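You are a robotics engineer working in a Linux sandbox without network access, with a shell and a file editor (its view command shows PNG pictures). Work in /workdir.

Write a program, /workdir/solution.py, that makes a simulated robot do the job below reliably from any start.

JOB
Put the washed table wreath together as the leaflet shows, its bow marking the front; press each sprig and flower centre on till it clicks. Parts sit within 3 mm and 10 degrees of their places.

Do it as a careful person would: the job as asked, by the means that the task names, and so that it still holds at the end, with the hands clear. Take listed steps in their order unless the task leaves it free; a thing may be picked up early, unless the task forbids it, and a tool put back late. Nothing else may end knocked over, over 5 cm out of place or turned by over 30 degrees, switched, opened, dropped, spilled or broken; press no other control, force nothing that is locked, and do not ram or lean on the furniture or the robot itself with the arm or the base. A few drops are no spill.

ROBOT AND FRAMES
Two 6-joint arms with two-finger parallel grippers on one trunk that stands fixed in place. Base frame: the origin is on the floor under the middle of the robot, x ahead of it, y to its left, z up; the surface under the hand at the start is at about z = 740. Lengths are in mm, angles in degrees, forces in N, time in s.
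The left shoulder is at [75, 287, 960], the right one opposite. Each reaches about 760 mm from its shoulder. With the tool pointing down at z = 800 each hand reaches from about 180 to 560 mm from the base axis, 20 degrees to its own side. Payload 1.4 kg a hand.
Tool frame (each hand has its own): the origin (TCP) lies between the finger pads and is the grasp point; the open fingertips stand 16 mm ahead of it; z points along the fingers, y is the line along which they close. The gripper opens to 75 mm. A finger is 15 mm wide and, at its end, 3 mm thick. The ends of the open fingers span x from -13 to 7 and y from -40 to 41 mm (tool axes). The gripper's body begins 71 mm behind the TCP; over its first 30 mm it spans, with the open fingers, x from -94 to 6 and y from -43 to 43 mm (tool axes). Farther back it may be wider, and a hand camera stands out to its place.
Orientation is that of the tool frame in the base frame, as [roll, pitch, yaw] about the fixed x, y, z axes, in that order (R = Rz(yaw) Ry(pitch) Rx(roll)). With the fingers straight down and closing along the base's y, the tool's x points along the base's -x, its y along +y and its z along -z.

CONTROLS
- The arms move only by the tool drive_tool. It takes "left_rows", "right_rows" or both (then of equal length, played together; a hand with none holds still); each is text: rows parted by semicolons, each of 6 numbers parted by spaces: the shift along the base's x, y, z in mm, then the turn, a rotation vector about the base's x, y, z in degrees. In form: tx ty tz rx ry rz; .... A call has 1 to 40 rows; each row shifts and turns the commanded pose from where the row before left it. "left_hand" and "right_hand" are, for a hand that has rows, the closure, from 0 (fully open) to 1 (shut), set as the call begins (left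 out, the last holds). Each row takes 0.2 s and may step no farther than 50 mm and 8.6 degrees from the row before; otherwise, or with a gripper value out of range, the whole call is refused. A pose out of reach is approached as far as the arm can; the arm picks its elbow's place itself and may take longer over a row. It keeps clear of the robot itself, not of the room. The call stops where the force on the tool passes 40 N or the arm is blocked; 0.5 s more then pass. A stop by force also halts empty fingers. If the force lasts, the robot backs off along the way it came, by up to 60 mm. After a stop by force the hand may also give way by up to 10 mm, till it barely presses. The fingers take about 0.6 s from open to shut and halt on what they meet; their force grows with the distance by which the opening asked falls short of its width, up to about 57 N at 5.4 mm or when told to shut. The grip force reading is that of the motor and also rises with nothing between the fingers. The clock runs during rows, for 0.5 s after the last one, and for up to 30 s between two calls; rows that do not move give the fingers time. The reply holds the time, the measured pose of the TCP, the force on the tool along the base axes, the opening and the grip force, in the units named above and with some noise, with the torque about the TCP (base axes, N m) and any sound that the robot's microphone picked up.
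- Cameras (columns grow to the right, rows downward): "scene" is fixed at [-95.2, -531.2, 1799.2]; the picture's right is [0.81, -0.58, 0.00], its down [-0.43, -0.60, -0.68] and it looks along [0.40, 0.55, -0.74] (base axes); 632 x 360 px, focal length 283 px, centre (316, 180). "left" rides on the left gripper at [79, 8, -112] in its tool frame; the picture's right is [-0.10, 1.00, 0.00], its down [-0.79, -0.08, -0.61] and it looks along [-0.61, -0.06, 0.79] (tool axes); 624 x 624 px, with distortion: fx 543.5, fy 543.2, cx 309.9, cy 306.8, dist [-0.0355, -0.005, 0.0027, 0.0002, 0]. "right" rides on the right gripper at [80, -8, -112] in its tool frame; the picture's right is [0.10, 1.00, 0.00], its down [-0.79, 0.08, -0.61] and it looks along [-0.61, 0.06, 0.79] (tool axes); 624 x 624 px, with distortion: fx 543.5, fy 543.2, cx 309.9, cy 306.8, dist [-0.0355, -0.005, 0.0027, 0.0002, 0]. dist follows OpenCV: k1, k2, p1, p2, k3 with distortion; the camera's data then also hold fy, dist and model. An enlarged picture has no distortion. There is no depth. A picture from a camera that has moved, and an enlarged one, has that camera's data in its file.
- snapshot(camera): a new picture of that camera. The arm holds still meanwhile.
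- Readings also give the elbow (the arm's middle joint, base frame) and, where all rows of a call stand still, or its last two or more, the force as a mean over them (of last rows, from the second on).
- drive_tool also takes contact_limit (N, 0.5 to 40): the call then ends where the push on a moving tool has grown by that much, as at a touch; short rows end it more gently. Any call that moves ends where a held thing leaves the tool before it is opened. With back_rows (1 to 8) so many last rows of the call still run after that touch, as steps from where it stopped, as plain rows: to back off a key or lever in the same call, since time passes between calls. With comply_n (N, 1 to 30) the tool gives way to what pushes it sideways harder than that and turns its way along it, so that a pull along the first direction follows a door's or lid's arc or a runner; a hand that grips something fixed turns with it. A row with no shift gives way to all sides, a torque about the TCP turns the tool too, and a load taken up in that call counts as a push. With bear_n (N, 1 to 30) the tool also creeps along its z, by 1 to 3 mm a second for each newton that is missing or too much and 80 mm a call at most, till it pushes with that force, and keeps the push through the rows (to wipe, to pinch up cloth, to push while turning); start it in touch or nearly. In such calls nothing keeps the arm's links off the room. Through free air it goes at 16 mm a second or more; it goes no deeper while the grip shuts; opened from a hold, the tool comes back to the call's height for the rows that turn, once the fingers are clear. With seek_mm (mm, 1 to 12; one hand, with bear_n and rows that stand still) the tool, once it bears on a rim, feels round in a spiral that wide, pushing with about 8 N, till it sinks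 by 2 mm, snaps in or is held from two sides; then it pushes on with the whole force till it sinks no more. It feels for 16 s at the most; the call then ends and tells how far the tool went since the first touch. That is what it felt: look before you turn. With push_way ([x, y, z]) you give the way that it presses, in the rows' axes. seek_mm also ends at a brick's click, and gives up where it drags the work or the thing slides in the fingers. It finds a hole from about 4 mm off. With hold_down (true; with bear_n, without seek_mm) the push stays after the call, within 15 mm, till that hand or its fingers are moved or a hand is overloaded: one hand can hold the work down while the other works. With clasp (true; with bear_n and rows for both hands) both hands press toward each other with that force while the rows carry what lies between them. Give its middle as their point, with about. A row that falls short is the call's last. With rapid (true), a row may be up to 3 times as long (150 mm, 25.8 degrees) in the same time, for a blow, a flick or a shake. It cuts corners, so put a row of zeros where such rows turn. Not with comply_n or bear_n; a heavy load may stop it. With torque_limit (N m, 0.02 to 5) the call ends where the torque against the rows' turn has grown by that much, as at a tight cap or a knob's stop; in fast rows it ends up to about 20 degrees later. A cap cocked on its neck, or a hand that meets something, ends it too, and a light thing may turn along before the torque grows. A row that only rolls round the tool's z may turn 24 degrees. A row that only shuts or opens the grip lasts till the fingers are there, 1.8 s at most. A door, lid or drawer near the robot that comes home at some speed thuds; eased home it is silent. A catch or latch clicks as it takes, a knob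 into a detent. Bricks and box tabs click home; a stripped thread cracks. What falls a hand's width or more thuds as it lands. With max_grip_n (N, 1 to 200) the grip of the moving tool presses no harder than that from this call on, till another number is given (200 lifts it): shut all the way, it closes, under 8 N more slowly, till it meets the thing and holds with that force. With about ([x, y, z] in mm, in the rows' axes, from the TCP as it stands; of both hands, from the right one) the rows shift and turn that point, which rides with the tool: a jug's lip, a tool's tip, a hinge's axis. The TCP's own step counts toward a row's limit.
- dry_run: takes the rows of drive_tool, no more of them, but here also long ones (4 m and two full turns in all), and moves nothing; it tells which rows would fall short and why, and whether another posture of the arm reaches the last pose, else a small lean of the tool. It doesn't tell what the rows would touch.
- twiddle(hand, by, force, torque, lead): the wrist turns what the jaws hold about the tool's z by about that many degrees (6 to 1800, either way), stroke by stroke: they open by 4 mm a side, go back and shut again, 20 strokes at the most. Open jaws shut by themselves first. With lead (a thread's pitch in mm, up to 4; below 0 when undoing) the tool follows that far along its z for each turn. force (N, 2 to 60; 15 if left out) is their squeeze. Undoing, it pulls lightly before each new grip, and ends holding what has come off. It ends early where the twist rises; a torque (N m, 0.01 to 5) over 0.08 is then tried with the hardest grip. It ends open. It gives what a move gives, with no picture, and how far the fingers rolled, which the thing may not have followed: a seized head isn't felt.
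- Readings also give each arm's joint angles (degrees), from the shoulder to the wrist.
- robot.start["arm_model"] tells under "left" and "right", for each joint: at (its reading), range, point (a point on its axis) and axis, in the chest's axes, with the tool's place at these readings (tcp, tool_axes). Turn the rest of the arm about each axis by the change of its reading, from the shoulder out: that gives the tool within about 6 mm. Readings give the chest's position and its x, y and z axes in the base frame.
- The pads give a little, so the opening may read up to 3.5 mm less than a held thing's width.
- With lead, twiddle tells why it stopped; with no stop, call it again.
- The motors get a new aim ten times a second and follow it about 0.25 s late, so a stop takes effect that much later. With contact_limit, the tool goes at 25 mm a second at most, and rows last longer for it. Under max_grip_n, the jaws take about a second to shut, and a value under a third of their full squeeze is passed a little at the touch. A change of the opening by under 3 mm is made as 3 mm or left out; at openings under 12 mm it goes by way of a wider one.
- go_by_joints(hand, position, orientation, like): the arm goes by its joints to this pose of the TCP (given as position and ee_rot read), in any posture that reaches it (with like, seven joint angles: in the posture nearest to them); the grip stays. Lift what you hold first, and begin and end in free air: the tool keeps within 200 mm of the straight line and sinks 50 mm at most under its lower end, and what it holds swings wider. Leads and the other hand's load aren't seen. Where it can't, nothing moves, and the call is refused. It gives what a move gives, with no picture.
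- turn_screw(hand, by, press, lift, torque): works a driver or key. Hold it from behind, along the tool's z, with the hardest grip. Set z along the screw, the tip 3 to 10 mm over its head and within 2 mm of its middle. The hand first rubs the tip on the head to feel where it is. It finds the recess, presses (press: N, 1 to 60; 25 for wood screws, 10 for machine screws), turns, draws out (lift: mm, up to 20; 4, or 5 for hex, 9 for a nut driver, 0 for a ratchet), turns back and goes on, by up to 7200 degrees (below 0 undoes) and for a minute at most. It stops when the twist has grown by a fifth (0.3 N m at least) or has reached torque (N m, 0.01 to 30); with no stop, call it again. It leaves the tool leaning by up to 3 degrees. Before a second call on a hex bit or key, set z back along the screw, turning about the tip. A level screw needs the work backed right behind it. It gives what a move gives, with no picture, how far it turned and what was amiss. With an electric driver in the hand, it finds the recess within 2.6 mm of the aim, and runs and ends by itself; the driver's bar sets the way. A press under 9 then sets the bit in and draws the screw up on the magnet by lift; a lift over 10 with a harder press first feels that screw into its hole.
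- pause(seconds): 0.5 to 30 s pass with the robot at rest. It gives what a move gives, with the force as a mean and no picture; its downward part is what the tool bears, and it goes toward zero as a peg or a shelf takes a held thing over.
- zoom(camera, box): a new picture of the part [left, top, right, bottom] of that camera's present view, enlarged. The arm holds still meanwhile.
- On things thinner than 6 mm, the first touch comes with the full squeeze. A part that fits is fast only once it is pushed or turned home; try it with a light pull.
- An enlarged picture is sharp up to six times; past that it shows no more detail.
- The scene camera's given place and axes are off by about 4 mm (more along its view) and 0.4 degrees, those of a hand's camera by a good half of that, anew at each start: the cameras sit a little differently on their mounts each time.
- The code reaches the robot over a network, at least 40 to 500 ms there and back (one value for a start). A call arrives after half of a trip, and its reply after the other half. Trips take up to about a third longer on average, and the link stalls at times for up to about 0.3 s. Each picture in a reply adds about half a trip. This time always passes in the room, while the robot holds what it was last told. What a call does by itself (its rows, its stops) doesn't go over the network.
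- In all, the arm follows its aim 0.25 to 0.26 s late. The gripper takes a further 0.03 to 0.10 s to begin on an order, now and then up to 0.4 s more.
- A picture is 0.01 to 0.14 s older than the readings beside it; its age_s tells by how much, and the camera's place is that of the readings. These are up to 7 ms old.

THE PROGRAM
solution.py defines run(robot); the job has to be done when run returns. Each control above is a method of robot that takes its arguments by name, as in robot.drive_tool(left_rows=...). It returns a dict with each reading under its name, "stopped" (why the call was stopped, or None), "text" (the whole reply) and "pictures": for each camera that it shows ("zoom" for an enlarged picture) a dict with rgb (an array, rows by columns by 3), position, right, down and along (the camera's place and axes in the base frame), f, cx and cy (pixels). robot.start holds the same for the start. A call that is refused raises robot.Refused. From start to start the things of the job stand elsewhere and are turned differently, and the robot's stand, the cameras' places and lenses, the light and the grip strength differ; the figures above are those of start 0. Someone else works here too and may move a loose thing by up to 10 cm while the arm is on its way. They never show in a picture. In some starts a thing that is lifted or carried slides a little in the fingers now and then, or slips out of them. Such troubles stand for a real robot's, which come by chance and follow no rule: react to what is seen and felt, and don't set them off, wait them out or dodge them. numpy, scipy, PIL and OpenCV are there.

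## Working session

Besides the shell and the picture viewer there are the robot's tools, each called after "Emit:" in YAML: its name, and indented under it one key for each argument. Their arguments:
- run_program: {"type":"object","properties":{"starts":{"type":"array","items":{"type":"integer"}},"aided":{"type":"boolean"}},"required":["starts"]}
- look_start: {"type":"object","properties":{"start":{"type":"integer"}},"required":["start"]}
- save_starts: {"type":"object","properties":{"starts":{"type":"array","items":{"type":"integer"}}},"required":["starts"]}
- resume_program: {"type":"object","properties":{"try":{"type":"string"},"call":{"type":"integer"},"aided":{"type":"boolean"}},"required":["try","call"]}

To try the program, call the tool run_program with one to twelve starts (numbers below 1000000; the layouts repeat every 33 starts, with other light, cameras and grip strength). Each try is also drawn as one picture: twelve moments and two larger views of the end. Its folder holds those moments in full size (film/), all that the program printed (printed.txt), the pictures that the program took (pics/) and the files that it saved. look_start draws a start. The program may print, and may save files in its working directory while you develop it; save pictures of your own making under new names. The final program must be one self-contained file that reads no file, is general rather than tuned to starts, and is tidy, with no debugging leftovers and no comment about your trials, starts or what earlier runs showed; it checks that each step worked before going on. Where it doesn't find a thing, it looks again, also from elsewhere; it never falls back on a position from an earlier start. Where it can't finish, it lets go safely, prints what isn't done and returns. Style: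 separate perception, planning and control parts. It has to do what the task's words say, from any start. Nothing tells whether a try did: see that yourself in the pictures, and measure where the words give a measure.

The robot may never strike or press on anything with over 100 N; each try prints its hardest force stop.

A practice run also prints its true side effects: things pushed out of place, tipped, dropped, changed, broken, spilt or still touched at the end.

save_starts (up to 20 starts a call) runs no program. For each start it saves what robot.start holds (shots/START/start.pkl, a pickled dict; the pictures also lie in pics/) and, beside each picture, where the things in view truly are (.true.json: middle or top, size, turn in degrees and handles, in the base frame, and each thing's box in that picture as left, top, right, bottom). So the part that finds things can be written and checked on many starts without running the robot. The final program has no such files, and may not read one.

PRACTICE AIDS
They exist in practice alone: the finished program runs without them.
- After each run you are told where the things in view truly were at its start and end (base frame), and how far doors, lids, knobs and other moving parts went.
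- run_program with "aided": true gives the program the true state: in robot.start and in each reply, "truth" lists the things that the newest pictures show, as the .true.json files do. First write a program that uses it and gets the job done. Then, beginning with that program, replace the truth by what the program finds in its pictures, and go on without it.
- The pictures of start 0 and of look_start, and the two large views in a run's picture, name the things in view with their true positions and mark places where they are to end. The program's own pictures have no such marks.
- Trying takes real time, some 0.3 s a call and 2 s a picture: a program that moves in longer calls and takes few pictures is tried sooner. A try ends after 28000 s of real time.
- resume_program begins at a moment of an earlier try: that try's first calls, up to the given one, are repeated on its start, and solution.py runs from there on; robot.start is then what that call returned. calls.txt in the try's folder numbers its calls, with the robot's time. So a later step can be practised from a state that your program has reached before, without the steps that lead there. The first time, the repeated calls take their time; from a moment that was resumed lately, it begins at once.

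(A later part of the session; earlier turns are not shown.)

```bash
cd /workdir && wc -l src/*.py dev.py && cat src/00_head.py src/10_geometry.py src/20_model.py
```

```text
    17 src/00_head.py
   283 src/10_geometry.py
   334 src/20_model.py
   195 src/30_ring.py
    94 src/35_colour.py
   240 src/40_parts.py
   156 src/45_aim.py
   188 src/50_routes.py
   321 src/55_holds.py
   178 src/70_control.py
   393 src/80_job.py
    98 dev.py
  2497 total
"""Puts the table wreath together: candle, berry sprigs, leaf sprigs, flowers, flower centres."""

import re
from collections import Counter
from contextlib import suppress
from copy import copy
from dataclasses import dataclass, field
from functools import cached_property, lru_cache, partial
from itertools import product

import cv2
import numpy as np
from scipy.ndimage import map_coordinates
from scipy.optimize import least_squares
from scipy.spatial import cKDTree
from scipy.spatial.transform import Rotation

# ======================================================================================
# GEOMETRY (mm and degrees; a pose is a 4 x 4 matrix, and most helpers take stacks)
# ======================================================================================

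X, Y, Z = np.eye(3)
HANDS = ("left", "right")


def unit(v):
    v = np.asarray(v, float)
    return v / np.maximum(np.linalg.norm(v, axis=-1, keepdims=True), 1e-9)


def norm(v):
    return np.linalg.norm(v, axis=-1)


def heading(deg):
    a = np.radians(deg)
    return np.stack([np.cos(a), np.sin(a), np.zeros_like(a)], -1)


def bearing(v):
    return np.degrees(np.arctan2(v[..., 1], v[..., 0]))


def angle_between(a, b):
    return np.degrees(np.arccos(np.clip((unit(a) * unit(b)).sum(-1), -1, 1)))


def turn(axis, deg):
    """Rotation matrices about one axis."""
    x, y, z = unit(axis)
    cross = np.array([[0, -z, y], [z, 0, -x], [-y, x, 0]])
    a = np.radians(np.asarray(deg, float))[..., None, None]
    return np.eye(3) + np.sin(a) * cross + (1 - np.cos(a)) * (cross @ cross)


def from_rotvec(v):
    return Rotation.from_rotvec(v, degrees=True).as_matrix()


def to_rotvec(matrix):
    return Rotation.from_matrix(matrix).as_rotvec(degrees=True)


def pose(position=(0, 0, 0), rotation=np.eye(3)):
    position, rotation = np.asarray(position, float), np.asarray(rotation, float)
    out = np.zeros(np.broadcast_shapes(position.shape[:-1], rotation.shape[:-2]) + (4, 4))
    out[..., :3, :3], out[..., :3, 3], out[..., 3, 3] = rotation, position, 1
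    return out


def inverse(frame):
    back = np.swapaxes(frame[..., :3, :3], -1, -2)
    return pose(-(back @ frame[..., :3, 3:])[..., 0], back)


def apply(frame, points):
    """Points (n, 3) or one point, given in a frame (or in each of a stack), in the outer frame."""
    points = np.asarray(points, float)
    if points.ndim == 1:
        return frame[..., :3, :3] @ points + frame[..., :3, 3]
    return points @ np.swapaxes(frame[..., :3, :3], -1, -2) + frame[..., None, :3, 3]


def shifted(frame, step):
    return pose(frame[..., :3, 3] + step, frame[..., :3, :3])


def nudged(frame, six):
    """The frame shifted and turned by six numbers in its own axes."""
    return frame @ pose(six[:3], from_rotvec(six[3:6]))


def axis_frame(origin, axis, x_hint=X):
    """A frame with its z along the axis."""
    z = unit(axis)
    x = x_hint if abs(z @ unit(x_hint)) < 0.99 else np.roll(x_hint, 1)
    x = unit(x - z * (x @ z))
    return pose(origin, np.stack([x, np.cross(z, x), z], -1))


def tool_down(yaw, pitch=0.0, lean=0.0):
    """Fingers down, the camera's side facing away from yaw; pitch tips the fingers toward yaw."""
    return turn(Z, yaw) @ turn(X, lean) @ turn(Y, -np.asarray(pitch, float)) @ np.diag([-1.0, 1.0, -1.0])


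class Kinematics:
    """Closed-form kinematics of one arm: yaw, three parallel pitches, wrist yaw and roll."""

    JOINTS = [0, 1, 3, 4, 5, 6]
    STRAIGHT = np.array([0.0, 0.0, 90.0, 0.0, 90.0, 0.0])

    def __init__(self, start, hand):
        model = start["arm_model"][hand]
        chest = pose(start["chest position"], np.array(start["chest axes"]).T)
        at = np.array(model["at"])[self.JOINTS]
        axes = unit(np.array(model["axis"])[self.JOINTS])
        points = np.array(model["point"], float)[self.JOINTS]
        tool = pose(model["tcp"], Rotation.from_matrix(np.array(model["tool_axes"]).T).as_matrix())
        self.start_tool = chest @ tool
        self.limits = np.array(model["range"])[self.JOINTS]
        moved = pose()
        for i in range(6):
            spin = turn(axes[i], self.STRAIGHT[i] - at[i])
            step = pose(points[i] - spin @ points[i], spin)
            points[i], axes[i] = apply(moved, points[i]), moved[:3, :3] @ axes[i]
            moved = moved @ step
        self.signs = np.sign([axes[0, 2], 1, 1, 1, axes[4, 2], axes[5, 0]])
        self.base = apply(chest, [points[0, 0], points[0, 1], points[1, 2]])
        self.shoulder = (points[1, 0] - points[0, 0]) * X
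        self.upper, self.fore = (points[2] - points[1]) * [0, 0, 1], (points[3] - points[2]) * [1, 0, 1]
        self.wrist = (points[4, 0] - points[3, 0]) * X
        self.tool_offset = ((moved @ tool)[:3, 3] - points[3] - self.wrist) * [1, 0, 1]
        self.tool_axes = np.array([[0.0, 0, 1], [0, 1, 0], [-1, 0, 0]])

    def chain(self, joints):
        """The tool's pose, and the shoulder, elbow, wrist pitch and wrist yaw points."""
        a = (np.asarray(joints, float) - self.STRAIGHT) * self.signs
        plane = turn(Z, a[..., 0])
        pitch = np.cumsum(a[..., 1:4], -1)
        links = [plane @ turn(Y, pitch[..., i]) for i in range(3)]
        points = [self.base + plane @ self.shoulder]
        for link, vector in zip(links, (self.upper, self.fore, self.wrist)):
            points.append(points[-1] + link @ vector)
        hand = links[2] @ turn(Z, a[..., 4]) @ turn(X, a[..., 5])
        return pose(points[-1] + hand @ self.tool_offset, hand @ self.tool_axes), np.stack(points, -2)

    def forward(self, joints):
        return self.chain(joints)[0]

    def inverse(self, tool):
        """Joint angles for the pose; NaN where it lies beyond the arm's length."""
        hand = tool[..., :3, :3] @ self.tool_axes.T
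        wrist = tool[..., :3, 3] - hand @ self.tool_offset - self.base
        yaw = bearing(wrist)
        local = turn(Z, -yaw) @ hand
        swing = np.degrees(np.arcsin(np.clip(local[..., 1, 0], -1, 1)))
        pitch = np.degrees(np.arctan2(-local[..., 2, 0], local[..., 0, 0]))
        roll = np.degrees(np.arctan2(-local[..., 1, 2], local[..., 1, 1]))
        out = norm(wrist[..., :2]) - self.shoulder[0] - self.wrist[0] * np.cos(np.radians(pitch))
        up = wrist[..., 2] + self.wrist[0] * np.sin(np.radians(pitch))
        upper, fore, span = norm(self.upper), norm(self.fore), np.hypot(out, up)
        with np.errstate(invalid="ignore"):
            bend = np.degrees(np.arccos((span**2 - upper**2 - fore**2) / (2 * upper * fore)))
            lift = np.degrees(np.arccos((span**2 + upper**2 - fore**2) / (2 * upper * span)))
        shoulder = np.degrees(np.arctan2(out, up)) - lift
        elbow = bend - np.degrees(np.arctan2(self.fore[0], self.fore[2]))
        return np.stack([yaw, shoulder, elbow, pitch - shoulder - elbow, swing, roll], -1) * self.signs + self.STRAIGHT

    def margin(self, joints):
        """Degrees to the nearest joint limit, the stretched elbow included."""
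        low = self.limits[:, 0].copy()
        low[2] = max(low[2], 28.0)
        low[4] = max(low[4], 14.0)
        high = np.minimum(self.limits[:, 1], [180, 180, 180, 180, 166, 180])
        return np.nan_to_num(np.minimum(joints - low, high - joints).min(-1), nan=-99.0)

    def jacobian(self, joints):
        """The tool's shift (mm) and turn (degrees) per degree of each joint."""
        here, there = self.forward(joints), self.forward(joints + 0.01 * np.eye(6))
        return np.hstack([there[:, :3, 3] - here[:3, 3], to_rotvec(there[:, :3, :3] @ here[:3, :3].T)]).T / 0.01


class View:
    """One picture with its lens and the pose that the camera is believed to have."""

    def __init__(self, picture):
        self.rgb = np.asarray(picture["rgb"])
        axes = np.array([picture["right"], picture["down"], picture["along"]], float).T
        self.stated = pose(picture["position"], Rotation.from_matrix(axes).as_matrix())
        self.pose = self.stated
        self.focal = np.array([picture["f"], picture.get("fy", picture["f"])], float)
        self.middle = np.array([picture["cx"], picture["cy"]], float) - 0.5
        self.distortion = np.array(picture.get("dist", np.zeros(5)), float)
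        self.size = np.array(self.rgb.shape[1::-1])
        self.arm, self.joints, self.hidden = None, None, None

    @cached_property
    def labels(self):
        return label_colours(self)

    @property
    def eye(self):
        return self.pose[:3, 3]

    def project(self, points, camera=None):
        camera = self.pose if camera is None else camera
        local = (np.asarray(points, float) - camera[:3, 3]) @ camera[:3, :3]
        depth = np.maximum(local[..., 2], 1.0)
        x, y = np.clip(local[..., 0] / depth, -1.6, 1.6), np.clip(local[..., 1] / depth, -1.6, 1.6)
        k1, k2, p1, p2, k3 = self.distortion
        r2 = x * x + y * y
        gain = 1 + r2 * (k1 + r2 * (k2 + r2 * k3))
        bent = np.stack([x * gain + 2 * p1 * x * y + p2 * (r2 + 2 * x * x),
                         y * gain + p1 * (r2 + 2 * y * y) + 2 * p2 * x * y], -1)
        return bent * self.focal + self.middle

    def ray(self, pixels):
        pixels = np.asarray(pixels, float)
        matrix = np.array([[self.focal[0], 0, self.middle[0]], [0, self.focal[1], self.middle[1]], [0, 0, 1]])
        flat = cv2.undistortPoints(pixels.reshape(-1, 1, 2), matrix, self.distortion).reshape(-1, 2)
        return unit(np.c_[flat, np.ones(len(flat))] @ self.pose[:3, :3].T).reshape(pixels.shape[:-1] + (3,))

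    def on_level(self, pixels, height):
        ray = self.ray(pixels)
        return self.eye + ray * ((height - self.eye[2]) / np.minimum(ray[..., 2], -1e-3))[..., None]

    def scale(self, point):
        """Pixels per millimetre at the point."""
        return self.focal[0] / max((point - self.eye) @ self.pose[:3, 2], 1.0)

    def inside(self, pixels, border=0):
        return ((pixels >= border) & (pixels <= self.size - 1 - border)).all(-1)


def sample(image, pixels):
    return map_coordinates(image, [pixels[..., 1], pixels[..., 0]], order=1, mode="nearest")


def grid(*axes):
    """All combinations of the given values, one array for each axis."""
    return [values.ravel() for values in np.meshgrid(*[np.asarray(a, float) for a in axes], indexing="ij")]


def hoops(*rings, count=8):
    """Points on circles, each given as (height, radius)."""
    return np.vstack([radius * heading((np.arange(count) + k / 2) * 360.0 / count) + height * Z for k, (height, radius) in enumerate(rings)])


def between(first, second, count):
    """Poses on the straight way from one pose to another, without the first."""
    shares = np.linspace(0, 1, count + 1)[1:, None]
    swing = to_rotvec(second[:3, :3] @ first[:3, :3].T)
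    return pose(first[:3, 3] + shares * (second[:3, 3] - first[:3, 3]), from_rotvec(shares * swing) @ first[:3, :3])


class Solid:
    """A box, or a cylinder along z, given by its middle and its half sizes."""

    def __init__(self, frame, half, is_round=False):
        self.back, self.half, self.is_round = inverse(frame), np.array(half, float), is_round
        reach = np.abs(frame[:3, :3]) @ self.half
        self.low, self.high = frame[:3, 3] - reach, frame[:3, 3] + reach

    def distance(self, points):
        beyond = np.abs(apply(self.back, points))
        if self.is_round:
            beyond = np.stack([np.hypot(beyond[:, 0], beyond[:, 1]), beyond[:, 2]], -1)
        beyond = beyond - self.half[-beyond.shape[1]:]
        return norm(np.maximum(beyond, 0)) + np.minimum(beyond.max(1), 0)


def cylinder_solid(frame, x, y, low, high, radius):
    return Solid(frame @ pose([x, y, (low + high) / 2]), (radius, radius, (high - low) / 2), True)


def box_solid(frame, xs, ys, zs):
    bounds = np.array([xs, ys, zs], float)
    return Solid(frame @ pose(bounds.mean(1)), (bounds[:, 1] - bounds[:, 0]) / 2)


def clearance(centres, radii, solids, limit=25.0):
    """For each set of balls (sets, balls, 3), the least gap to the solids, up to the limit."""
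    gaps = np.full(centres.shape[:2], float(limit))
    if not gaps.size:
        return np.zeros(len(centres))
    reach = np.broadcast_to(radii, gaps.shape[1:])[:, None] + limit
    low, high = centres.min(0) - reach, centres.max(0) + reach
    for solid in solids:
        near = np.flatnonzero(((low < solid.high) & (high > solid.low)).all(1))
        if len(near):
            found = solid.distance(centres[:, near].reshape(-1, 3)).reshape(len(centres), -1)
            gaps[:, near] = np.minimum(gaps[:, near], found - (reach[near, 0] - limit))
    return gaps.min(1)


def ball_gap(centres, radii, other_centres, other_radii):
    """The least gap between two sets of balls; either may be a stack of sets."""
    squared = ((centres**2).sum(-1)[..., :, None] + (other_centres**2).sum(-1)[..., None, :]
               - 2 * centres @ np.swapaxes(other_centres, -1, -2))
    return (np.sqrt(np.maximum(squared, 0)) - radii[:, None] - other_radii).min((-1, -2))


# ======================================================================================
# MODEL: the things of the job, the arms, and what is known of the table
# ======================================================================================

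TABLE_Z = 740.0
TRAY_Z, RIM_TOP = 744.0, 752.0
TRAY_HALF = np.array([150.0, 105.0])
TRAY_PEGS = {"left": np.stack(grid((-108, -36, 36, 108), (-43, 43), [756]), 1), "right": np.stack(grid((31, 109), (-45, 45), [760]), 1)}

# The ring's frame lies on the floor under its middle, with x toward the bow.
PLATE_RADIUS, PLATE_TOP = 121.0, 750.0
PEG_CIRCLE = 88.0
RING_RADIUS, RING_TOP = 104.0, 767.0
PEG_TOP, PEG_RADIUS = 779.0, 2.4
STEM_RADIUS, FLANGE_Z, FLANGE_RADIUS, STEM_TOP = 3.4, 803.0, 8.0, 818.0
FLOWER_HUB, HOLDER_TOP = 809.0, 762.0
BOW = np.stack(grid((104, 108, 112), np.arange(-16, 17, 2), (758, 762, 766)), 1)

# What the leaflet shows on the twelve pegs, anticlockwise from the bow as seen from above.
LEAFLET = ("berry", "purple", "leaf", "berry", "pink", "leaf") * 2
PEGS = PEG_CIRCLE * heading(15.0 + 30.0 * np.arange(12))
STEMS = (1, 4, 7, 10)

NAMES = {"candle": "candle", "berry": "berry sprig", "leaf": "leaf sprig", "pink": "pink flower", "purple": "purple flower", "centre": "flower centre"}
FAMILY = {"candle": "candle", "berry": "sprig", "leaf": "sprig", "pink": "flower", "purple": "flower", "centre": "centre"}

# The firm body of each part, as cylinders (bottom, top, radius) on its axis.
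SHAPES = {"candle": ((0, 90, 25), (90, 107, 4)), "sprig": ((0, 14, 6.5), (14, 61, 16)),
          "flower": ((0, 8, 24),), "centre": ((0, 16, 9),)}
CROWN = hoops((15, 9), (20, 23), (37, 19), (60, 10), count=16)

# The robot's own bench, mast and shoulders, and how far out it can take things from the table.
SHOULDER, REACH = (75.0, 287.0), 715.0
HOME = {"left": pose([270, 300, 985], tool_down(-10)), "right": pose([270, -270, 985], tool_down(15))}
STAND = [box_solid(pose(), (-150, 175), (-450, 450), (800, 890)), box_solid(pose(), (-110, 60), (-60, 60), (890, 1700)),
         cylinder_solid(pose(), 60, 300, 890, 1005, 66), cylinder_solid(pose(), 60, -300, 890, 1005, 66)]


def room_solids(middle, surveyed):
    """Keep-outs: the wall at the counter's right end with what hangs there, and the leaflet till it has been seen."""
    frame = pose(middle)
    found = [box_solid(frame, (-900, 600), (-900, -610), (740, 1400)), box_solid(frame, (-900, -130), (-900, -545), (820, 1200))]
    return found if surveyed else found + [box_solid(frame, (215, 600), (-260, 200), (740, 1040))]


def peg_cylinders(index):
    """One peg as rows of x, y, bottom, top, radius."""
    x, y, _ = PEGS[index]
    if index not in STEMS:
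        return [(x, y, RING_TOP, PEG_TOP, PEG_RADIUS)]
    return [(x, y, RING_TOP, FLANGE_Z - 0.2, STEM_RADIUS), (x, y, FLANGE_Z - 0.2, FLANGE_Z, FLANGE_RADIUS),
            (x, y, FLANGE_Z, STEM_TOP, PEG_RADIUS)]


def cylinder_points(cylinder, count=16):
    x, y, low, high, radius = cylinder
    rim = radius * heading(np.arange(count) * 360.0 / count) + [x, y, 0]
    return np.vstack([rim + low * Z, rim + high * Z])


@dataclass(eq=False)
class Part:
    """A loose or fitted part; its frame lies in the middle of its underside, with z along its axis."""
    kind: str
    frame: np.ndarray
    views: list = field(default_factory=list)

    @property
    def family(self):
        return FAMILY[self.kind]

    @property
    def shape(self):
        return SHAPES[self.family]

    @property
    def length(self):
        return self.shape[-1][1]

    @property
    def radius(self):
        return max(radius for _, _, radius in self.shape)

    @property
    def axis(self):
        return self.frame[:3, 2]

    @property
    def middle(self):
        return apply(self.frame, self.length / 2 * Z)

    @property
    def upright(self):
        return self.axis[2] > 0.7

    def fills(self, opening, widest=np.inf):
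        """Whether fingers that have shut to this opening have the part's body between them."""
        return 2 * self.radius - 7 < opening < widest + 2.8

    def solids(self, wider=0.0):
        return [cylinder_solid(self.frame, 0, 0, low, high, radius + wider) for low, high, radius in self.shape]

    def outline(self):
        """Point sets whose hulls cover what shows of the part."""
        pieces = [cylinder_points((0, 0) + piece, 12) for piece in self.shape]
        return [apply(self.frame, points) for points in ([pieces[0], CROWN] if self.family == "sprig" else pieces)]

    def hull(self):
        """Points on the part's rims and walls, in its own frame."""
        return np.vstack([cylinder_points((0, 0, low + inset, high - inset, radius), 12) for low, high, radius in self.shape
                          for inset in np.arange(0, (high - low) / 2 - 3, 14)])


@dataclass(eq=False)
class Seat:
    """A part's place on the ring: where its underside belongs, and how far it slides on to get there."""
    kind: str
    spot: np.ndarray
    depth: float
    clicks: bool
    filled: bool = False
    clicked: bool = False

    @property
    def done(self):
        return self.filled and self.clicked == self.clicks

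    def frame(self, ring):
        return ring @ pose(self.spot)


def leaflet_steps():
    """The seats, step by step in the leaflet's order."""
    def sprigs(kind):
        return [Seat(kind, PEGS[i] + RING_TOP * Z, PEG_TOP - RING_TOP, True) for i in range(12) if LEAFLET[i] == kind]
    return [[Seat("candle", PLATE_TOP * Z, HOLDER_TOP - PLATE_TOP, False)], sprigs("berry"), sprigs("leaf"),
            [Seat(LEAFLET[i], PEGS[i] + FLANGE_Z * Z, STEM_TOP - FLANGE_Z, False) for i in STEMS],
            [Seat("centre", PEGS[i] + FLOWER_HUB * Z, STEM_TOP - FLOWER_HUB, True) for i in STEMS]]


def finger_corners(width, side):
    """Corner points (tool frame) of the thin front and of the thick root of one finger."""
    def slab(z, x_low, thickness):
        return [(x, side * (width / 2 + y), z) for x in (x_low, 6.5) for y in (0, thickness)]
    waist = slab(-18, -39, 8)
    return np.array(slab(16, -6.5, 3) + waist, float), np.array(waist + slab(-50, -86, 28) + slab(-72, -86, 28), float)


@lru_cache(maxsize=None)
def gripper_balls(hand, width):
    """The gripper with its camera as balls in the tool frame: centres and radii."""
    balls = []
    for z, x_low, radius, count in ((14.5, -8, 1.5, 4), (11, -12, 1.7, 5), (7, -16, 2, 5), (2, -21, 2.3, 5), (-4, -27, 2.7, 6),
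                                    (-10, -33, 3.2, 6), (-17, -41, 4.2, 6), (-25, -50, 6, 6), (-35, -64, 9, 5),
                                    (-47, -84, 13, 5), (-60, -88, 14, 5)):
        balls += [(x, side * (width / 2 + radius), z, radius) for x in np.linspace(x_low + radius, 7.5 - radius, count) for side in (-1, 1)]
    balls += [(x, y, -85, 15) for x in (-80, -56, -32, -9) for y in (-30, 0, 30)]
    balls += [(-44, 0, z, 37) for z in (-118, -148, -178)]
    aside = 8 if hand == "left" else -8
    balls += [(x, aside * x / 85, -123, 7) for x in range(0, 70, 11)] + [(85, aside, -122, 20)]
    return np.array(balls, float)[:, :3], np.array(balls, float)[:, 3]


class Arm:
    """What is known of one arm. Joint angles are given as the motors read them, less the play in the gears."""

    STIFFNESS = np.array([80.0, 80, 80, 10, 10, 10])

    def __init__(self, start, hand):
        self.hand = hand
        self.kinematics = Kinematics(start, hand)
        self.stated_mount = inverse(self.kinematics.start_tool) @ View(start["pictures"][hand]).stated
        self.set_errors(np.zeros(17))
        self.play = np.zeros(6)
        self.white = np.full(3, 180.0)
        self.held, self.hold, self.in_hand = None, None, None
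        self.take_in(start)

    def set_errors(self, values):
        """Six joint zeros, the camera's seat on the gripper, and the shoulder's shift and lean."""
        base = pose(self.kinematics.base)
        self.errors, self.offsets = values, values[:6]
        self.mount = nudged(self.stated_mount, values[6:12])
        self.seat = nudged(base, np.r_[values[12:], 0]) @ inverse(base)

    def take_in(self, reply):
        rotation = Rotation.from_euler("xyz", reply[self.hand + "_ee_rot"], degrees=True).as_matrix()
        self.joints = self.kinematics.inverse(pose(reply[self.hand + "_position"], rotation)) - self.play
        self.width = reply[self.hand + "_width"]
        self.force = np.array(reply[self.hand + "_force"])
        if self.held:
            self.held.frame = self.tool @ self.in_hand

    def grasp(self, part, hold):
        """The fingers have shut on the part: they centre it between them, and leave it be in their plane."""
        meant = inverse(hold.tools(0.0))
        aside = apply(inverse(self.tool), part.middle) - apply(meant, part.length / 2 * Z)
        self.held, self.hold, part.views = part, hold, []
        self.place_in_hand(shifted(meant, aside * [1, 0, 1]))

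    def place_in_hand(self, in_hand):
        self.in_hand, self.held.frame = in_hand, self.tool @ in_hand

    def release(self):
        part, self.held = self.held, None
        return part

    def bend(self, joints):
        """What the joints' zeros and the links' weight add to the readings."""
        angles = np.radians(joints - Kinematics.STRAIGHT)
        pitch, none = angles[..., 1:4].sum(-1), 0 * angles[..., 0]
        return self.offsets + np.stack([none, 0.37 * np.sin(angles[..., 1]), none, 0.86 * np.cos(pitch),
                                        -0.69 * np.sin(pitch) * np.sin(angles[..., 4]), none], -1)

    def tool_at(self, joints):
        return self.seat @ self.kinematics.forward(joints + self.bend(joints))

    def solve(self, tool):
        joints = self.kinematics.inverse(inverse(self.seat) @ tool)
        return joints - self.bend(joints - self.bend(joints))

    def margin(self, joints):
        return self.kinematics.margin(joints)

    def yielding(self, joints, point):
        """The joints are springs (N m per radian): by how many degrees each has to be commanded
        past the posture for each newton with which the point is to push straight down."""
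        jacobian = self.kinematics.jacobian(joints)
        rise = np.degrees(jacobian[2]) + np.cross(jacobian[3:].T, point - self.tool_at(joints)[:3, 3])[:, 2]
        return -np.degrees(rise / 1000 / self.STIFFNESS)

    @property
    def home(self):
        return self.solve(HOME[self.hand])

    @property
    def tool(self):
        return self.tool_at(self.joints)

    def link_balls(self, joints):
        """The forearm and the wrist as balls."""
        tool, points = self.kinematics.chain(joints + self.offsets)
        tool, points = self.seat @ tool, apply(self.seat, points)
        elbow, pitch, swing = points[..., 1:2, :], points[..., 2:3, :], points[..., 3:4, :]
        outer = np.cross(tool[..., None, :3, 2], unit(np.cross(pitch - elbow, pitch - points[..., :1, :])))
        forearm = elbow + (pitch - elbow) * np.linspace(0, 1, 6)[:, None]
        return np.concatenate([forearm, swing, swing + 45 * unit(outer), swing - 45 * unit(outer)], -2), np.full(9, 46.0)

    def balls(self, joints, width, loaded=False):
        """The arm and its gripper as balls; if loaded, with what it holds and the room that this takes if it slides down."""
        tool, (centres, radii), links = self.tool_at(joints), gripper_balls(self.hand, round(width)), self.link_balls(joints)
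        groups = [(apply(tool, centres), radii), links]
        if loaded and self.held:
            load = apply(tool @ self.in_hand, self.held.hull())
            groups += [(load - share * self.held.length * Z, np.zeros(load.shape[-2])) for share in (0, 0.28)]
        return np.concatenate([centres for centres, _ in groups], -2), np.concatenate([radii for _, radii in groups])

    def own_gap(self, joints):
        """How far the camera and the gripper stay from the arm's own upper arm."""
        tool, points = self.kinematics.chain(joints)
        upper = points[..., :1, :] + (points[..., 1:2, :] - points[..., :1, :]) * np.linspace(0, 0.8, 6)[:, None]
        return ball_gap(apply(tool, [(85, 0, -122), (-44, 0, -100), (0, 0, 0)]), np.array([24.0, 60, 30]), upper, np.full(6, 42.0))

    def solids(self, joints=None, width=None):
        """The arm as an obstacle, with what it holds."""
        joints = self.joints if joints is None else joints
        tool, side = self.tool_at(joints), (width or self.width) / 2
        found = [box_solid(tool, (-42, 10), (-side - 12, side + 12), (-20, 19)), box_solid(tool, (-96, 10), (-side - 32, side + 32), (-72, -20)),
                 box_solid(tool, (-96, 10), (-48, 48), (-200, -72)), box_solid(tool, (0, 108), (-30, 30), (-145, -99))]
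        found += [cylinder_solid(pose(centre), 0, 0, -radius, radius, radius) for centre, radius in zip(*self.link_balls(joints))]
        return found + (Part(self.held.kind, tool @ self.in_hand).solids() if self.held else [])


class World:
    """What is known of the table: the ring, the trays, the loose parts and the fitted ones."""

    def __init__(self):
        self.ring = None
        self.middle = None
        self.room, self.clutter = [], []
        self.trays, self.tray_pegs = [], []
        self.loose = []
        self.bare = np.zeros((0, 3))
        self.steps = leaflet_steps()
        self.surveyed = False

    @property
    def fitted(self):
        return [Part(seat.kind, seat.frame(self.ring)) for step in self.steps for seat in step if seat.filled]

    def bare_pegs(self):
        """What still shows of the pegs, as cylinders in the ring's frame."""
        tops = [seat.spot + SHAPES[FAMILY[seat.kind]][0][1] * Z for step in self.steps for seat in step if seat.filled]
        found = []
        for x, y, low, high, radius in (cylinder for index in range(12) for cylinder in peg_cylinders(index)):
            low = max([low] + [top[2] for top in tops if np.hypot(top[0] - x, top[1] - y) < 1])
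            found += [(x, y, low, high, radius)] if high > low else []
        return found

    def wanted(self):
        """How many parts of each kind are still to be fitted."""
        return Counter(seat.kind for step in self.steps for seat in step if not seat.filled)

    def floor(self, point):
        """The height of what a part rests on at this spot."""
        inside = [(np.abs(apply(inverse(tray), point)[:2]) < TRAY_HALF).all() for tray in self.trays]
        return TRAY_Z if any(inside) else TABLE_Z

    def part_solids(self, without=None):
        return [solid for part in self.loose if part is not without for solid in part.solids()]

    def fixtures(self):
        """The ring with what is on it, and the trays' rims and pegs."""
        found = [solid for part in self.fitted for solid in part.solids()]
        if self.ring is not None:
            found += [cylinder_solid(self.ring, 0, 0, TABLE_Z, PLATE_TOP, PLATE_RADIUS), cylinder_solid(self.ring, 0, 0, TABLE_Z, RING_TOP, RING_RADIUS)]
            found += [cylinder_solid(self.ring, *c) for index in range(12) for c in peg_cylinders(index)]
        x, y = TRAY_HALF
        found += [box_solid(tray, xs, ys, (TABLE_Z, RIM_TOP)) for tray in self.trays for xs, ys in
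                  (((-x, 6 - x), (-y, y)), ((x - 6, x), (-y, y)), ((-x, x), (-y, 6 - y)), ((-x, x), (y - 6, y)))]
        return found + [cylinder_solid(pose(), x, y, TRAY_Z, top, PEG_RADIUS) for x, y, top in self.tray_pegs]

    def floors(self):
        """The table's top and the trays' bottoms. Till the table has been seen, anything may stand on it."""
        table = box_solid(pose(), (0, 2000), (-2000, 2000), (0, TABLE_Z if self.surveyed else 858))
        return [table] + [Solid(shifted(tray, TABLE_Z * Z), np.r_[TRAY_HALF, TRAY_Z - TABLE_Z]) for tray in self.trays]

    def surroundings(self):
        return STAND + self.room + self.clutter

    def solids(self, without=None):
        return self.surroundings() + self.floors() + self.fixtures() + self.part_solids(without)
```

```bash
cd /workdir && cat src/80_job.py
```

```text
# ======================================================================================
# THE JOB
# ======================================================================================

class Job:
    def __init__(self, robot):
        self.arms = [Arm(robot.start, hand) for hand in HANDS]
        self.world = World()
        self.driver = Driver(robot, self.arms, self.world)
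        self.shunned, self.pressed = [], Counter()

    # ---- getting to know the table

    def find_ring(self):
        """Look round with both hands till the ring shows, and fit its pegs."""
        for aim in ([440, 50, RING_TOP], [440, 200, RING_TOP], [440, -120, RING_TOP], [580, 50, RING_TOP], [320, 50, RING_TOP]):
            for arm in self.arms:
                target = np.array(aim, float)
                for _ in range(2):
                    joints, cameras = viewpoints(arm, target, (340, 400), self.driver.obstacles(arm), rows=(-110,), gap=40)
                    if not len(joints):
                        break
                    self.driver.go(arm, joints[np.argmin(travel(joints, arm.home) - elevation(cameras, target))])
                    view = self.driver.look(arm)
                    middle, score = spot_ring(view, view.hidden)
                    fit = fit_ring(view, pose(middle), 30, np.arange(0, 90, 3)) if score > 0.4 else None
                    if fit:
                        self.driver.go_home(arm)
                        return pose(apply(fit[0], RING_TOP * Z) * [1, 1, 0], turn(Z, bearing(fit[0][:3, 0])))
                    if score < 0.3:
                        break
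                    target = middle + RING_TOP * Z
                self.driver.go_home(arm)
        raise NoWay("the ring wasn't found")

    def pictures_from(self, arm, postures):
        """A picture from each of the postures that the arm can get to."""
        for joints in postures:
            if self.driver.try_to_go(arm, joints):
                yield self.driver.look(arm)

    def sight_ring(self, ring):
        """See the ring from many sides: that gives its place, its bow, and what is off in each arm.
        Gives None if the sightings don't agree."""
        sightings, votes, gap = [], np.zeros(4), np.inf
        for arm in self.arms:
            whites = []
            for view in self.pictures_from(arm, in_short_order(arm.joints, varied_views(arm, ring, self.driver.obstacles(arm), 7))):
                fit = fit_ring(view, ring) or fit_ring(view, ring, 100, np.arange(-12, 13, 3))
                if fit:
                    sightings.append((arm, view.joints, inverse(view.pose) @ fit[0]))
                    votes += bow_votes(view, fit[0])
                    whites.append(plate_colour(view, fit[0]))
                    ring, gap = calibrate(self.arms, sightings, ring)
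            self.driver.go_home(arm)
            if len(whites) < 4:
                return None
            arm.white = np.median(whites, 0)
        return ring @ pose(rotation=turn(Z, 90 * votes.argmax())) if gap < 12 else None

    def measure_ring(self):
        world = self.world
        for _ in range(3):
            ring = self.find_ring()
            world.middle = ring[:3, 3]
            world.room = room_solids(world.middle, False)
            world.ring = self.sight_ring(ring)
            if world.ring is not None:
                return
        raise NoWay("the ring couldn't be measured")

    def look_over(self, arm, area, most):
        cells = level_cells(area, 25.0, 755.0).reshape(-1, 3)
        self.driver.go_home(self.driver.other(arm))
        return list(self.pictures_from(arm, covering_views(arm, cells, self.driver.obstacles(arm), most)))

    def survey(self):
        """Look over the table on both sides of the ring: the trays, the parts, and what else stands there."""
        world, (x, y, _) = self.world, self.world.middle
        sides = ((y + 130, y + 580), (y - 580, y - 130))
        views = [self.look_over(arm, ((x - 190, x + 290), (low + 15, high - 30)), 8) for arm, (low, high) in zip(self.arms, sides)]
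        trays = {hand: find_tray(Evidence(own), ((x - 200, x + 400), side)) for hand, own, side in zip(HANDS, views, sides)}
        world.trays = [tray for tray in trays.values() if tray is not None]
        world.tray_pegs = [peg for hand, tray in trays.items() if tray is not None for peg in apply(tray, TRAY_PEGS[hand])]
        evidence, area = Evidence(views[0] + views[1]), ((x - 200, x + 400), (y - 580, y + 580))
        world.loose = []
        world.loose = find_parts(evidence.without_ring(world), world.wanted(), area, world)
        world.bare, world.clutter = find_clutter(evidence, area, world)
        world.room, world.surveyed = room_solids(world.middle, True), True

    def search_near(self, spot):
        """Find the parts round a spot anew."""
        world, area = self.world, ((spot[0] - 150, spot[0] + 150), (spot[1] - 150, spot[1] + 150))
        arm = min(self.arms, key=lambda each: norm(each.kinematics.base - spot))
        evidence = Evidence(self.look_over(arm, area, 4))
        world.loose = [part for part in world.loose if np.abs(part.middle - spot)[:2].max() > 140]
        wanted = world.wanted() - Counter(part.kind for part in world.loose)
        world.loose += find_parts(evidence.without_ring(world).without(world.loose), wanted, area, world)

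    def find_ring_again(self):
        """The ring is no longer where it was: look for it round that place."""
        x, y = self.world.ring[:2, 3]
        arm = min(self.arms, key=lambda each: (bool(each.held), norm(each.kinematics.base[:2] - [x, y])))
        ring = find_wreath(Evidence(self.look_over(arm, ((x - 130, x + 130), (y - 130, y + 130)), 4)), self.world)
        if ring is None:
            raise NoWay("the ring wasn't found again")
        self.world.ring = ring
        self.world.clutter = [column for column in self.world.clutter if norm((column.low - ring[:3, 3])[:2] + 10) > PLATE_RADIUS + 10]

    def confirm(self, arm, seat):
        """Look whether the seat's part is on it; tells whether all is as it was thought to be."""
        if not looks_empty([self.driver.look(arm)], seat, self.world):
            return True
        self.driver.grip(arm, WIDE_OPEN)
        self.find_ring_again()
        spot = Part(seat.kind, seat.frame(self.world.ring))
        views = list(self.pictures_from(arm, close_views(arm, spot, arm.joints, self.driver.obstacles(arm))))
        if looks_empty(views, seat, self.world):
            seat.filled = seat.clicked = False
            raise Dropped(spot)
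        return False

    # ---- handling one part

    def close_look(self, errand):
        """Look at the part from above and from just over it; tells whether it still lies as was planned for."""
        arm, part, driver = errand.pick.arm, errand.part, self.driver
        over = arm.solve(shifted(part.frame @ errand.pick.hold.tools(errand.pick.spin), RISE * Z))
        views = []
        for joints in close_views(arm, part, over, self.world.solids())[part.family != "sprig":] + [over]:
            driver.go(arm, joints)
            views.append(driver.look(arm))
        part.views = part.views + views[:-2]
        frame, worth = refit(views[-2:], part, self.world, self.world.loose, 9.0)
        if worth < 0.5:
            raise Moved(part)
        before, part.frame = copy(part), frame
        part.views = views[-2:] + (part.views if norm(part.middle - before.middle) < 22 else [])
        return norm(part.middle - before.middle) < 8 and angle_between(part.axis, before.axis) < 20

    def pick_up(self, errand):
        arm, part, driver = errand.pick.arm, errand.part, self.driver
        grips = find_grips(arm, part.frame, [errand.pick.hold], self.world, RISE, part)
        if not grips:
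            return False
        grip = grips[0]
        tool = part.frame @ grip.hold.tools(grip.spin)
        if np.abs(arm.solve(shifted(tool, RISE * Z)) - arm.joints).max() > 12:
            driver.go(arm, arm.solve(shifted(tool, RISE * Z)))
        driver.line(arm, shifted(tool, (RISE - 8) * Z), opening=grip.opening)
        if driver.approach(arm, shifted(tool, 8 * Z)) and driver.land(arm, run_up(arm, tool, tool[:3, 3], 8.0)(8, 0, 6)):
            driver.grip(arm, 0)
            if part.fills(arm.width, grip.hold.width):
                self.world.loose.remove(part)
                arm.grasp(part, grip.hold)
                driver.shift(arm, RISE * Z)
                return True
        part.views = []
        self.withdraw(arm, grip.opening, RISE * Z)
        return False

    def withdraw(self, arm, opening, step):
        """Open the fingers a little, move them away, and open them fully."""
        self.driver.grip(arm, opening)
        self.driver.shift(arm, step)
        self.driver.grip(arm, WIDE_OPEN)

    def check_in_hand(self, arm, views, exactly):
        """Measure how the part sits in the fingers; tells whether that is about as was thought."""
        in_hand, worth = locate_held(views, arm, self.world)
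        ends = np.array([0 * Z, arm.held.length * Z])
        steady = norm(apply(in_hand, ends) - apply(arm.in_hand, ends)).max() < 9
        if worth > 0.3 and (exactly or not steady):
            arm.place_in_hand(in_hand)
        return steady or worth <= 0.3

    def hand_over(self, meeting):
        giver, taker, hold, driver = meeting.giver, meeting.taker, meeting.hold, self.driver
        back, part = pose(-BACK_OFF * Z), giver.held
        driver.go(giver, meeting.joints)
        driver.go(taker, taker.solve(part.frame @ hold.tools(meeting.spin) @ back), room=0.0)
        self.check_in_hand(giver, [driver.look(arm) for arm in self.arms], False)
        tool = part.frame @ hold.tools(meeting.spin)
        driver.line(taker, tool @ back, opening=hold.width + 18)
        if driver.approach(taker, tool):
            driver.grip(taker, 0)
            if part.fills(taker.width, hold.width) and giver.held:
                taker.grasp(giver.release(), hold)
        leaver = taker if giver.held else giver
        self.withdraw(leaver, hold.width + 16 if giver.held else giver.hold.width + 16, -BACK_OFF * leaver.tool[:3, 2])
        if giver.held:
            raise NoWay("a part couldn't be passed to the other hand")

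    def set_down(self, arm, frame, grip):
        driver, tool = self.driver, frame @ grip.hold.tools(grip.spin)
        driver.go(arm, arm.solve(shifted(tool, RISE * Z)))
        driver.approach(arm, shifted(tool, -1.5 * Z), 5.0)
        self.world.loose.append(Part(arm.release().kind, frame))
        self.withdraw(arm, grip.opening, RISE * Z)

    def let_go(self, arm):
        """Open the fingers just over a spare spot, whatever they hold and however they hold it."""
        spots = np.array(spare_spots(self.world, [arm], 12)).reshape(-1, 1, 3)
        joints = arm.solve(pose(spots + (RISE + 60) * Z, tool_down(*grid(np.arange(-90, 91, 30), (0, 20))))).reshape(-1, 6)
        joints = joints[arm.margin(joints) > 3]
        try:
            if len(joints):
                self.driver.go(arm, joints[np.argmin(strain(arm, joints) - gaps_at(arm, joints, self.world.solids()))])
                self.driver.approach(arm, shifted(arm.tool, -(RISE + 25) * Z))
        finally:
            arm.release()
            self.withdraw(arm, WIDE_OPEN, RISE * Z)

    def free_hands(self):
        """Raise the hands, set down what they hold, and open them."""
        for arm in self.arms:
            if arm.tool[2, 3] < 870:
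                self.driver.shift(arm, min(RISE, 880 - arm.tool[2, 3]) * Z)
        for arm in self.arms:
            if arm.held:
                with suppress(NoWay):
                    self.set_down(arm, *plan_setting_down(arm, self.world))
            if arm.held or 4 < arm.width < WIDE_OPEN - 8:
                self.let_go(arm)
            elif arm.width <= 4:
                self.driver.grip(arm, WIDE_OPEN)

    def put_grip(self, arm, seat):
        grips = seat_grips(arm, seat, self.world, [ActualHold(arm)])
        if not grips:
            raise NoWay(f"the {arm.held.kind} part can't be fitted as it is held")
        return grips[0]

    def take_aim(self, arm, seat, grip):
        """Hold the part over its seat and measure both; tells whether both were about where they should be."""
        driver, helper, world = self.driver, self.driver.other(arm), self.world
        tool = seat.frame(world.ring) @ grip.hold.tools(grip.spin)
        driver.go(arm, arm.solve(shifted(tool, (seat.depth + HOVER) * Z)))
        views, target = [driver.look(arm)], apply(seat.frame(world.ring), seat.depth * Z)
        for joints in side_views(helper, arm, target, driver.obstacles(helper) + arm.solids(arm.solve(tool)), world, 2):
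            if driver.try_to_go(helper, joints):
                views.append(driver.look(helper, (target + arm.held.frame[:3, 3]) / 2, 200))
        ring, share = locate_ring(views, world, arm)
        if share < 0.27:
            self.find_ring_again()
            return False
        level = pose(rotation=turn(Z, bearing(ring[:3, 0])))
        world.ring = shifted(level, (apply(ring, seat.spot + seat.depth * Z) - apply(level, seat.spot)) * [1, 1, 0])
        return self.check_in_hand(arm, views, True)

    def engage(self, arm, seat, tool):
        """Lower the part onto its seat, trying spots round the aim; tells whether it slid all the way on."""
        driver, search, inset = self.driver, Search(1.3, 1.5), 5.0
        entered = shifted(tool, (seat.depth - inset) * Z)
        mouth = apply(entered, arm.in_hand[:3, 3])

        def offset():
            return arm.held.frame[:3, 3] - mouth
        if not driver.approach(arm, shifted(entered, 14 * Z)):
            return False
        for _ in range(6):
            aim = search.best()
            ramp = run_up(arm, shifted(entered, aim), mouth + aim, 14.0)
            for _ in range(3):
                if not driver.land(arm, ramp(14, inset + 2, 6)):
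                    return False
                if norm((offset() - aim)[:2]) < 0.9:
                    break
            search.missed(offset())
            driver.follow(arm, ramp(inset + 2, 0, 5)[1:])
            if offset()[2] < inset / 2:
                driver.line(arm, shifted(arm.tool, (inset - seat.depth - offset()[2]) * Z), 2.5)
                if offset()[2] < inset - seat.depth + 3.8:
                    return True
                driver.shift(arm, (seat.depth + 2) * Z, 4.0)
        return False

    def fit_on(self, arm, seat):
        for _ in range(5):
            grip = self.put_grip(arm, seat)
            if self.take_aim(arm, seat, grip):
                self.driver.clicked = False
                if self.engage(arm, seat, seat.frame(self.world.ring) @ ActualHold(arm).tools(grip.spin)):
                    arm.release()
                    self.withdraw(arm, grip.opening, (seat.depth + HOVER) * Z)
                    seat.filled, seat.clicked = True, seat.clicks and self.driver.clicked
                    self.confirm(arm, seat)
                    return
                self.driver.shift(arm, (seat.spot[2] + seat.depth + HOVER - arm.held.frame[2, 3]) * Z)
        raise NoWay(f"a {seat.kind} part didn't go on")

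    def press_home(self, seat):
        """Press on the part's top with the shut fingertips, harder and harder till it clicks."""
        driver, grips = self.driver, plan_presses(seat, self.arms, self.world)
        if not grips:
            raise NoWay(f"no way found to press a {seat.kind} part home")
        grip = grips[min(self.pressed[seat], len(grips) - 1)]
        self.pressed[seat] += 1
        arm, tool = grip.arm, seat.frame(self.world.ring) @ grip.hold.tools(grip.spin)
        tip = np.insert(grip.hold.point, 1, 0)
        top = apply(tool, tip) - OVER_TOP * Z
        driver.go_home(driver.other(arm))
        driver.grip(arm, 0)
        driver.go(arm, arm.solve(shifted(tool, PRESS_RISE * Z)))
        if not self.confirm(arm, seat):
            return
        driver.clicked, ramp = False, run_up(arm, tool, top, 12.0)
        if driver.approach(arm, shifted(tool, 12 * Z)) and driver.land(arm, ramp(12, 2, 6)):
            driver.follow(arm, ramp(2, -OVER_TOP, 4)[1:])
            posture = driver.servos[arm].goal
            driver.bear_down(arm, posture, top, 2)
            for force in (16, 21, 26, 30) if apply(arm.tool, tip)[2] > top[2] - 7 else ():
                if not driver.bear_down(arm, posture, top, force) or driver.clicked:
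                    break
            driver.bear_down(arm, posture, top, 0)
        driver.line(arm, shifted(tool, PRESS_RISE * Z))
        driver.grip(arm, WIDE_OPEN)
        seat.clicked = driver.clicked

    def run_errand(self, errand):
        if not self.close_look(errand) or not self.pick_up(errand):
            return
        for meeting in errand.meetings:
            self.hand_over(meeting)
        arm = errand.put.arm
        if errand.seat:
            self.fit_on(arm, errand.seat)
        else:
            grips = find_grips(arm, errand.spot, [ActualHold(arm)], self.world, RISE, slacks=(12,))
            self.set_down(arm, *((errand.spot, grips[0]) if grips else plan_setting_down(arm, self.world)))

    def advance(self, seats):
        """Do the next thing toward finishing these seats."""
        for seat in seats:
            if seat.filled:
                return self.press_home(seat)
        parts = [part for part in self.world.loose if any(seat.kind == part.kind for seat in seats)]
        if not parts:
            raise NoWay(f"a {seats[0].kind} part wasn't found")
        errand = plan_errand(parts, seats, self.arms, self.world, self.shunned)
        self.shunned.append((errand.part, errand.pick.arm.hand, errand.pick.hold))
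        self.run_errand(errand)

    def take_stock(self, trouble):
        """After a setback: empty the hands, and look again at what may have changed."""
        self.free_hands()
        if isinstance(trouble, Dropped):
            self.search_near(trouble.part.middle)
        if isinstance(trouble, Moved) or Counter(part.kind for part in self.world.loose) != self.world.wanted():
            self.survey()

    def work(self):
        for arm in self.arms:
            self.driver.go_home(arm)
        self.measure_ring()
        self.survey()
        trouble = None
        for step in self.world.steps:
            for _ in range(4 * len(step) + 12):
                seats = [seat for seat in step if not seat.done]
                try:
                    if trouble:
                        self.take_stock(trouble)
                        trouble = None
                    if seats:
                        self.advance(seats)
                except NoWay as setback:
                    trouble = setback
            if not all(seat.done for seat in step):
                raise trouble or NoWay("it took too many tries")

    def finish(self):
        """Leave both hands empty and clear, and tell what isn't done."""
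        with suppress(NoWay):
            self.free_hands()
        for arm in self.arms:
            with suppress(NoWay):
                self.driver.go_home(arm)
        lacking = Counter((seat.kind, seat.filled) for step in self.world.steps for seat in step if not seat.done)
        for (kind, filled), count in lacking.items():
            print(f"Not done: {count} x {NAMES[kind]} not {'pressed home' if filled else 'fitted'}.")


def run(robot):
    job = Job(robot)
    try:
        job.work()
    except NoWay as trouble:
        print(f"Stopped: {trouble}.")
    finally:
        job.finish()
```

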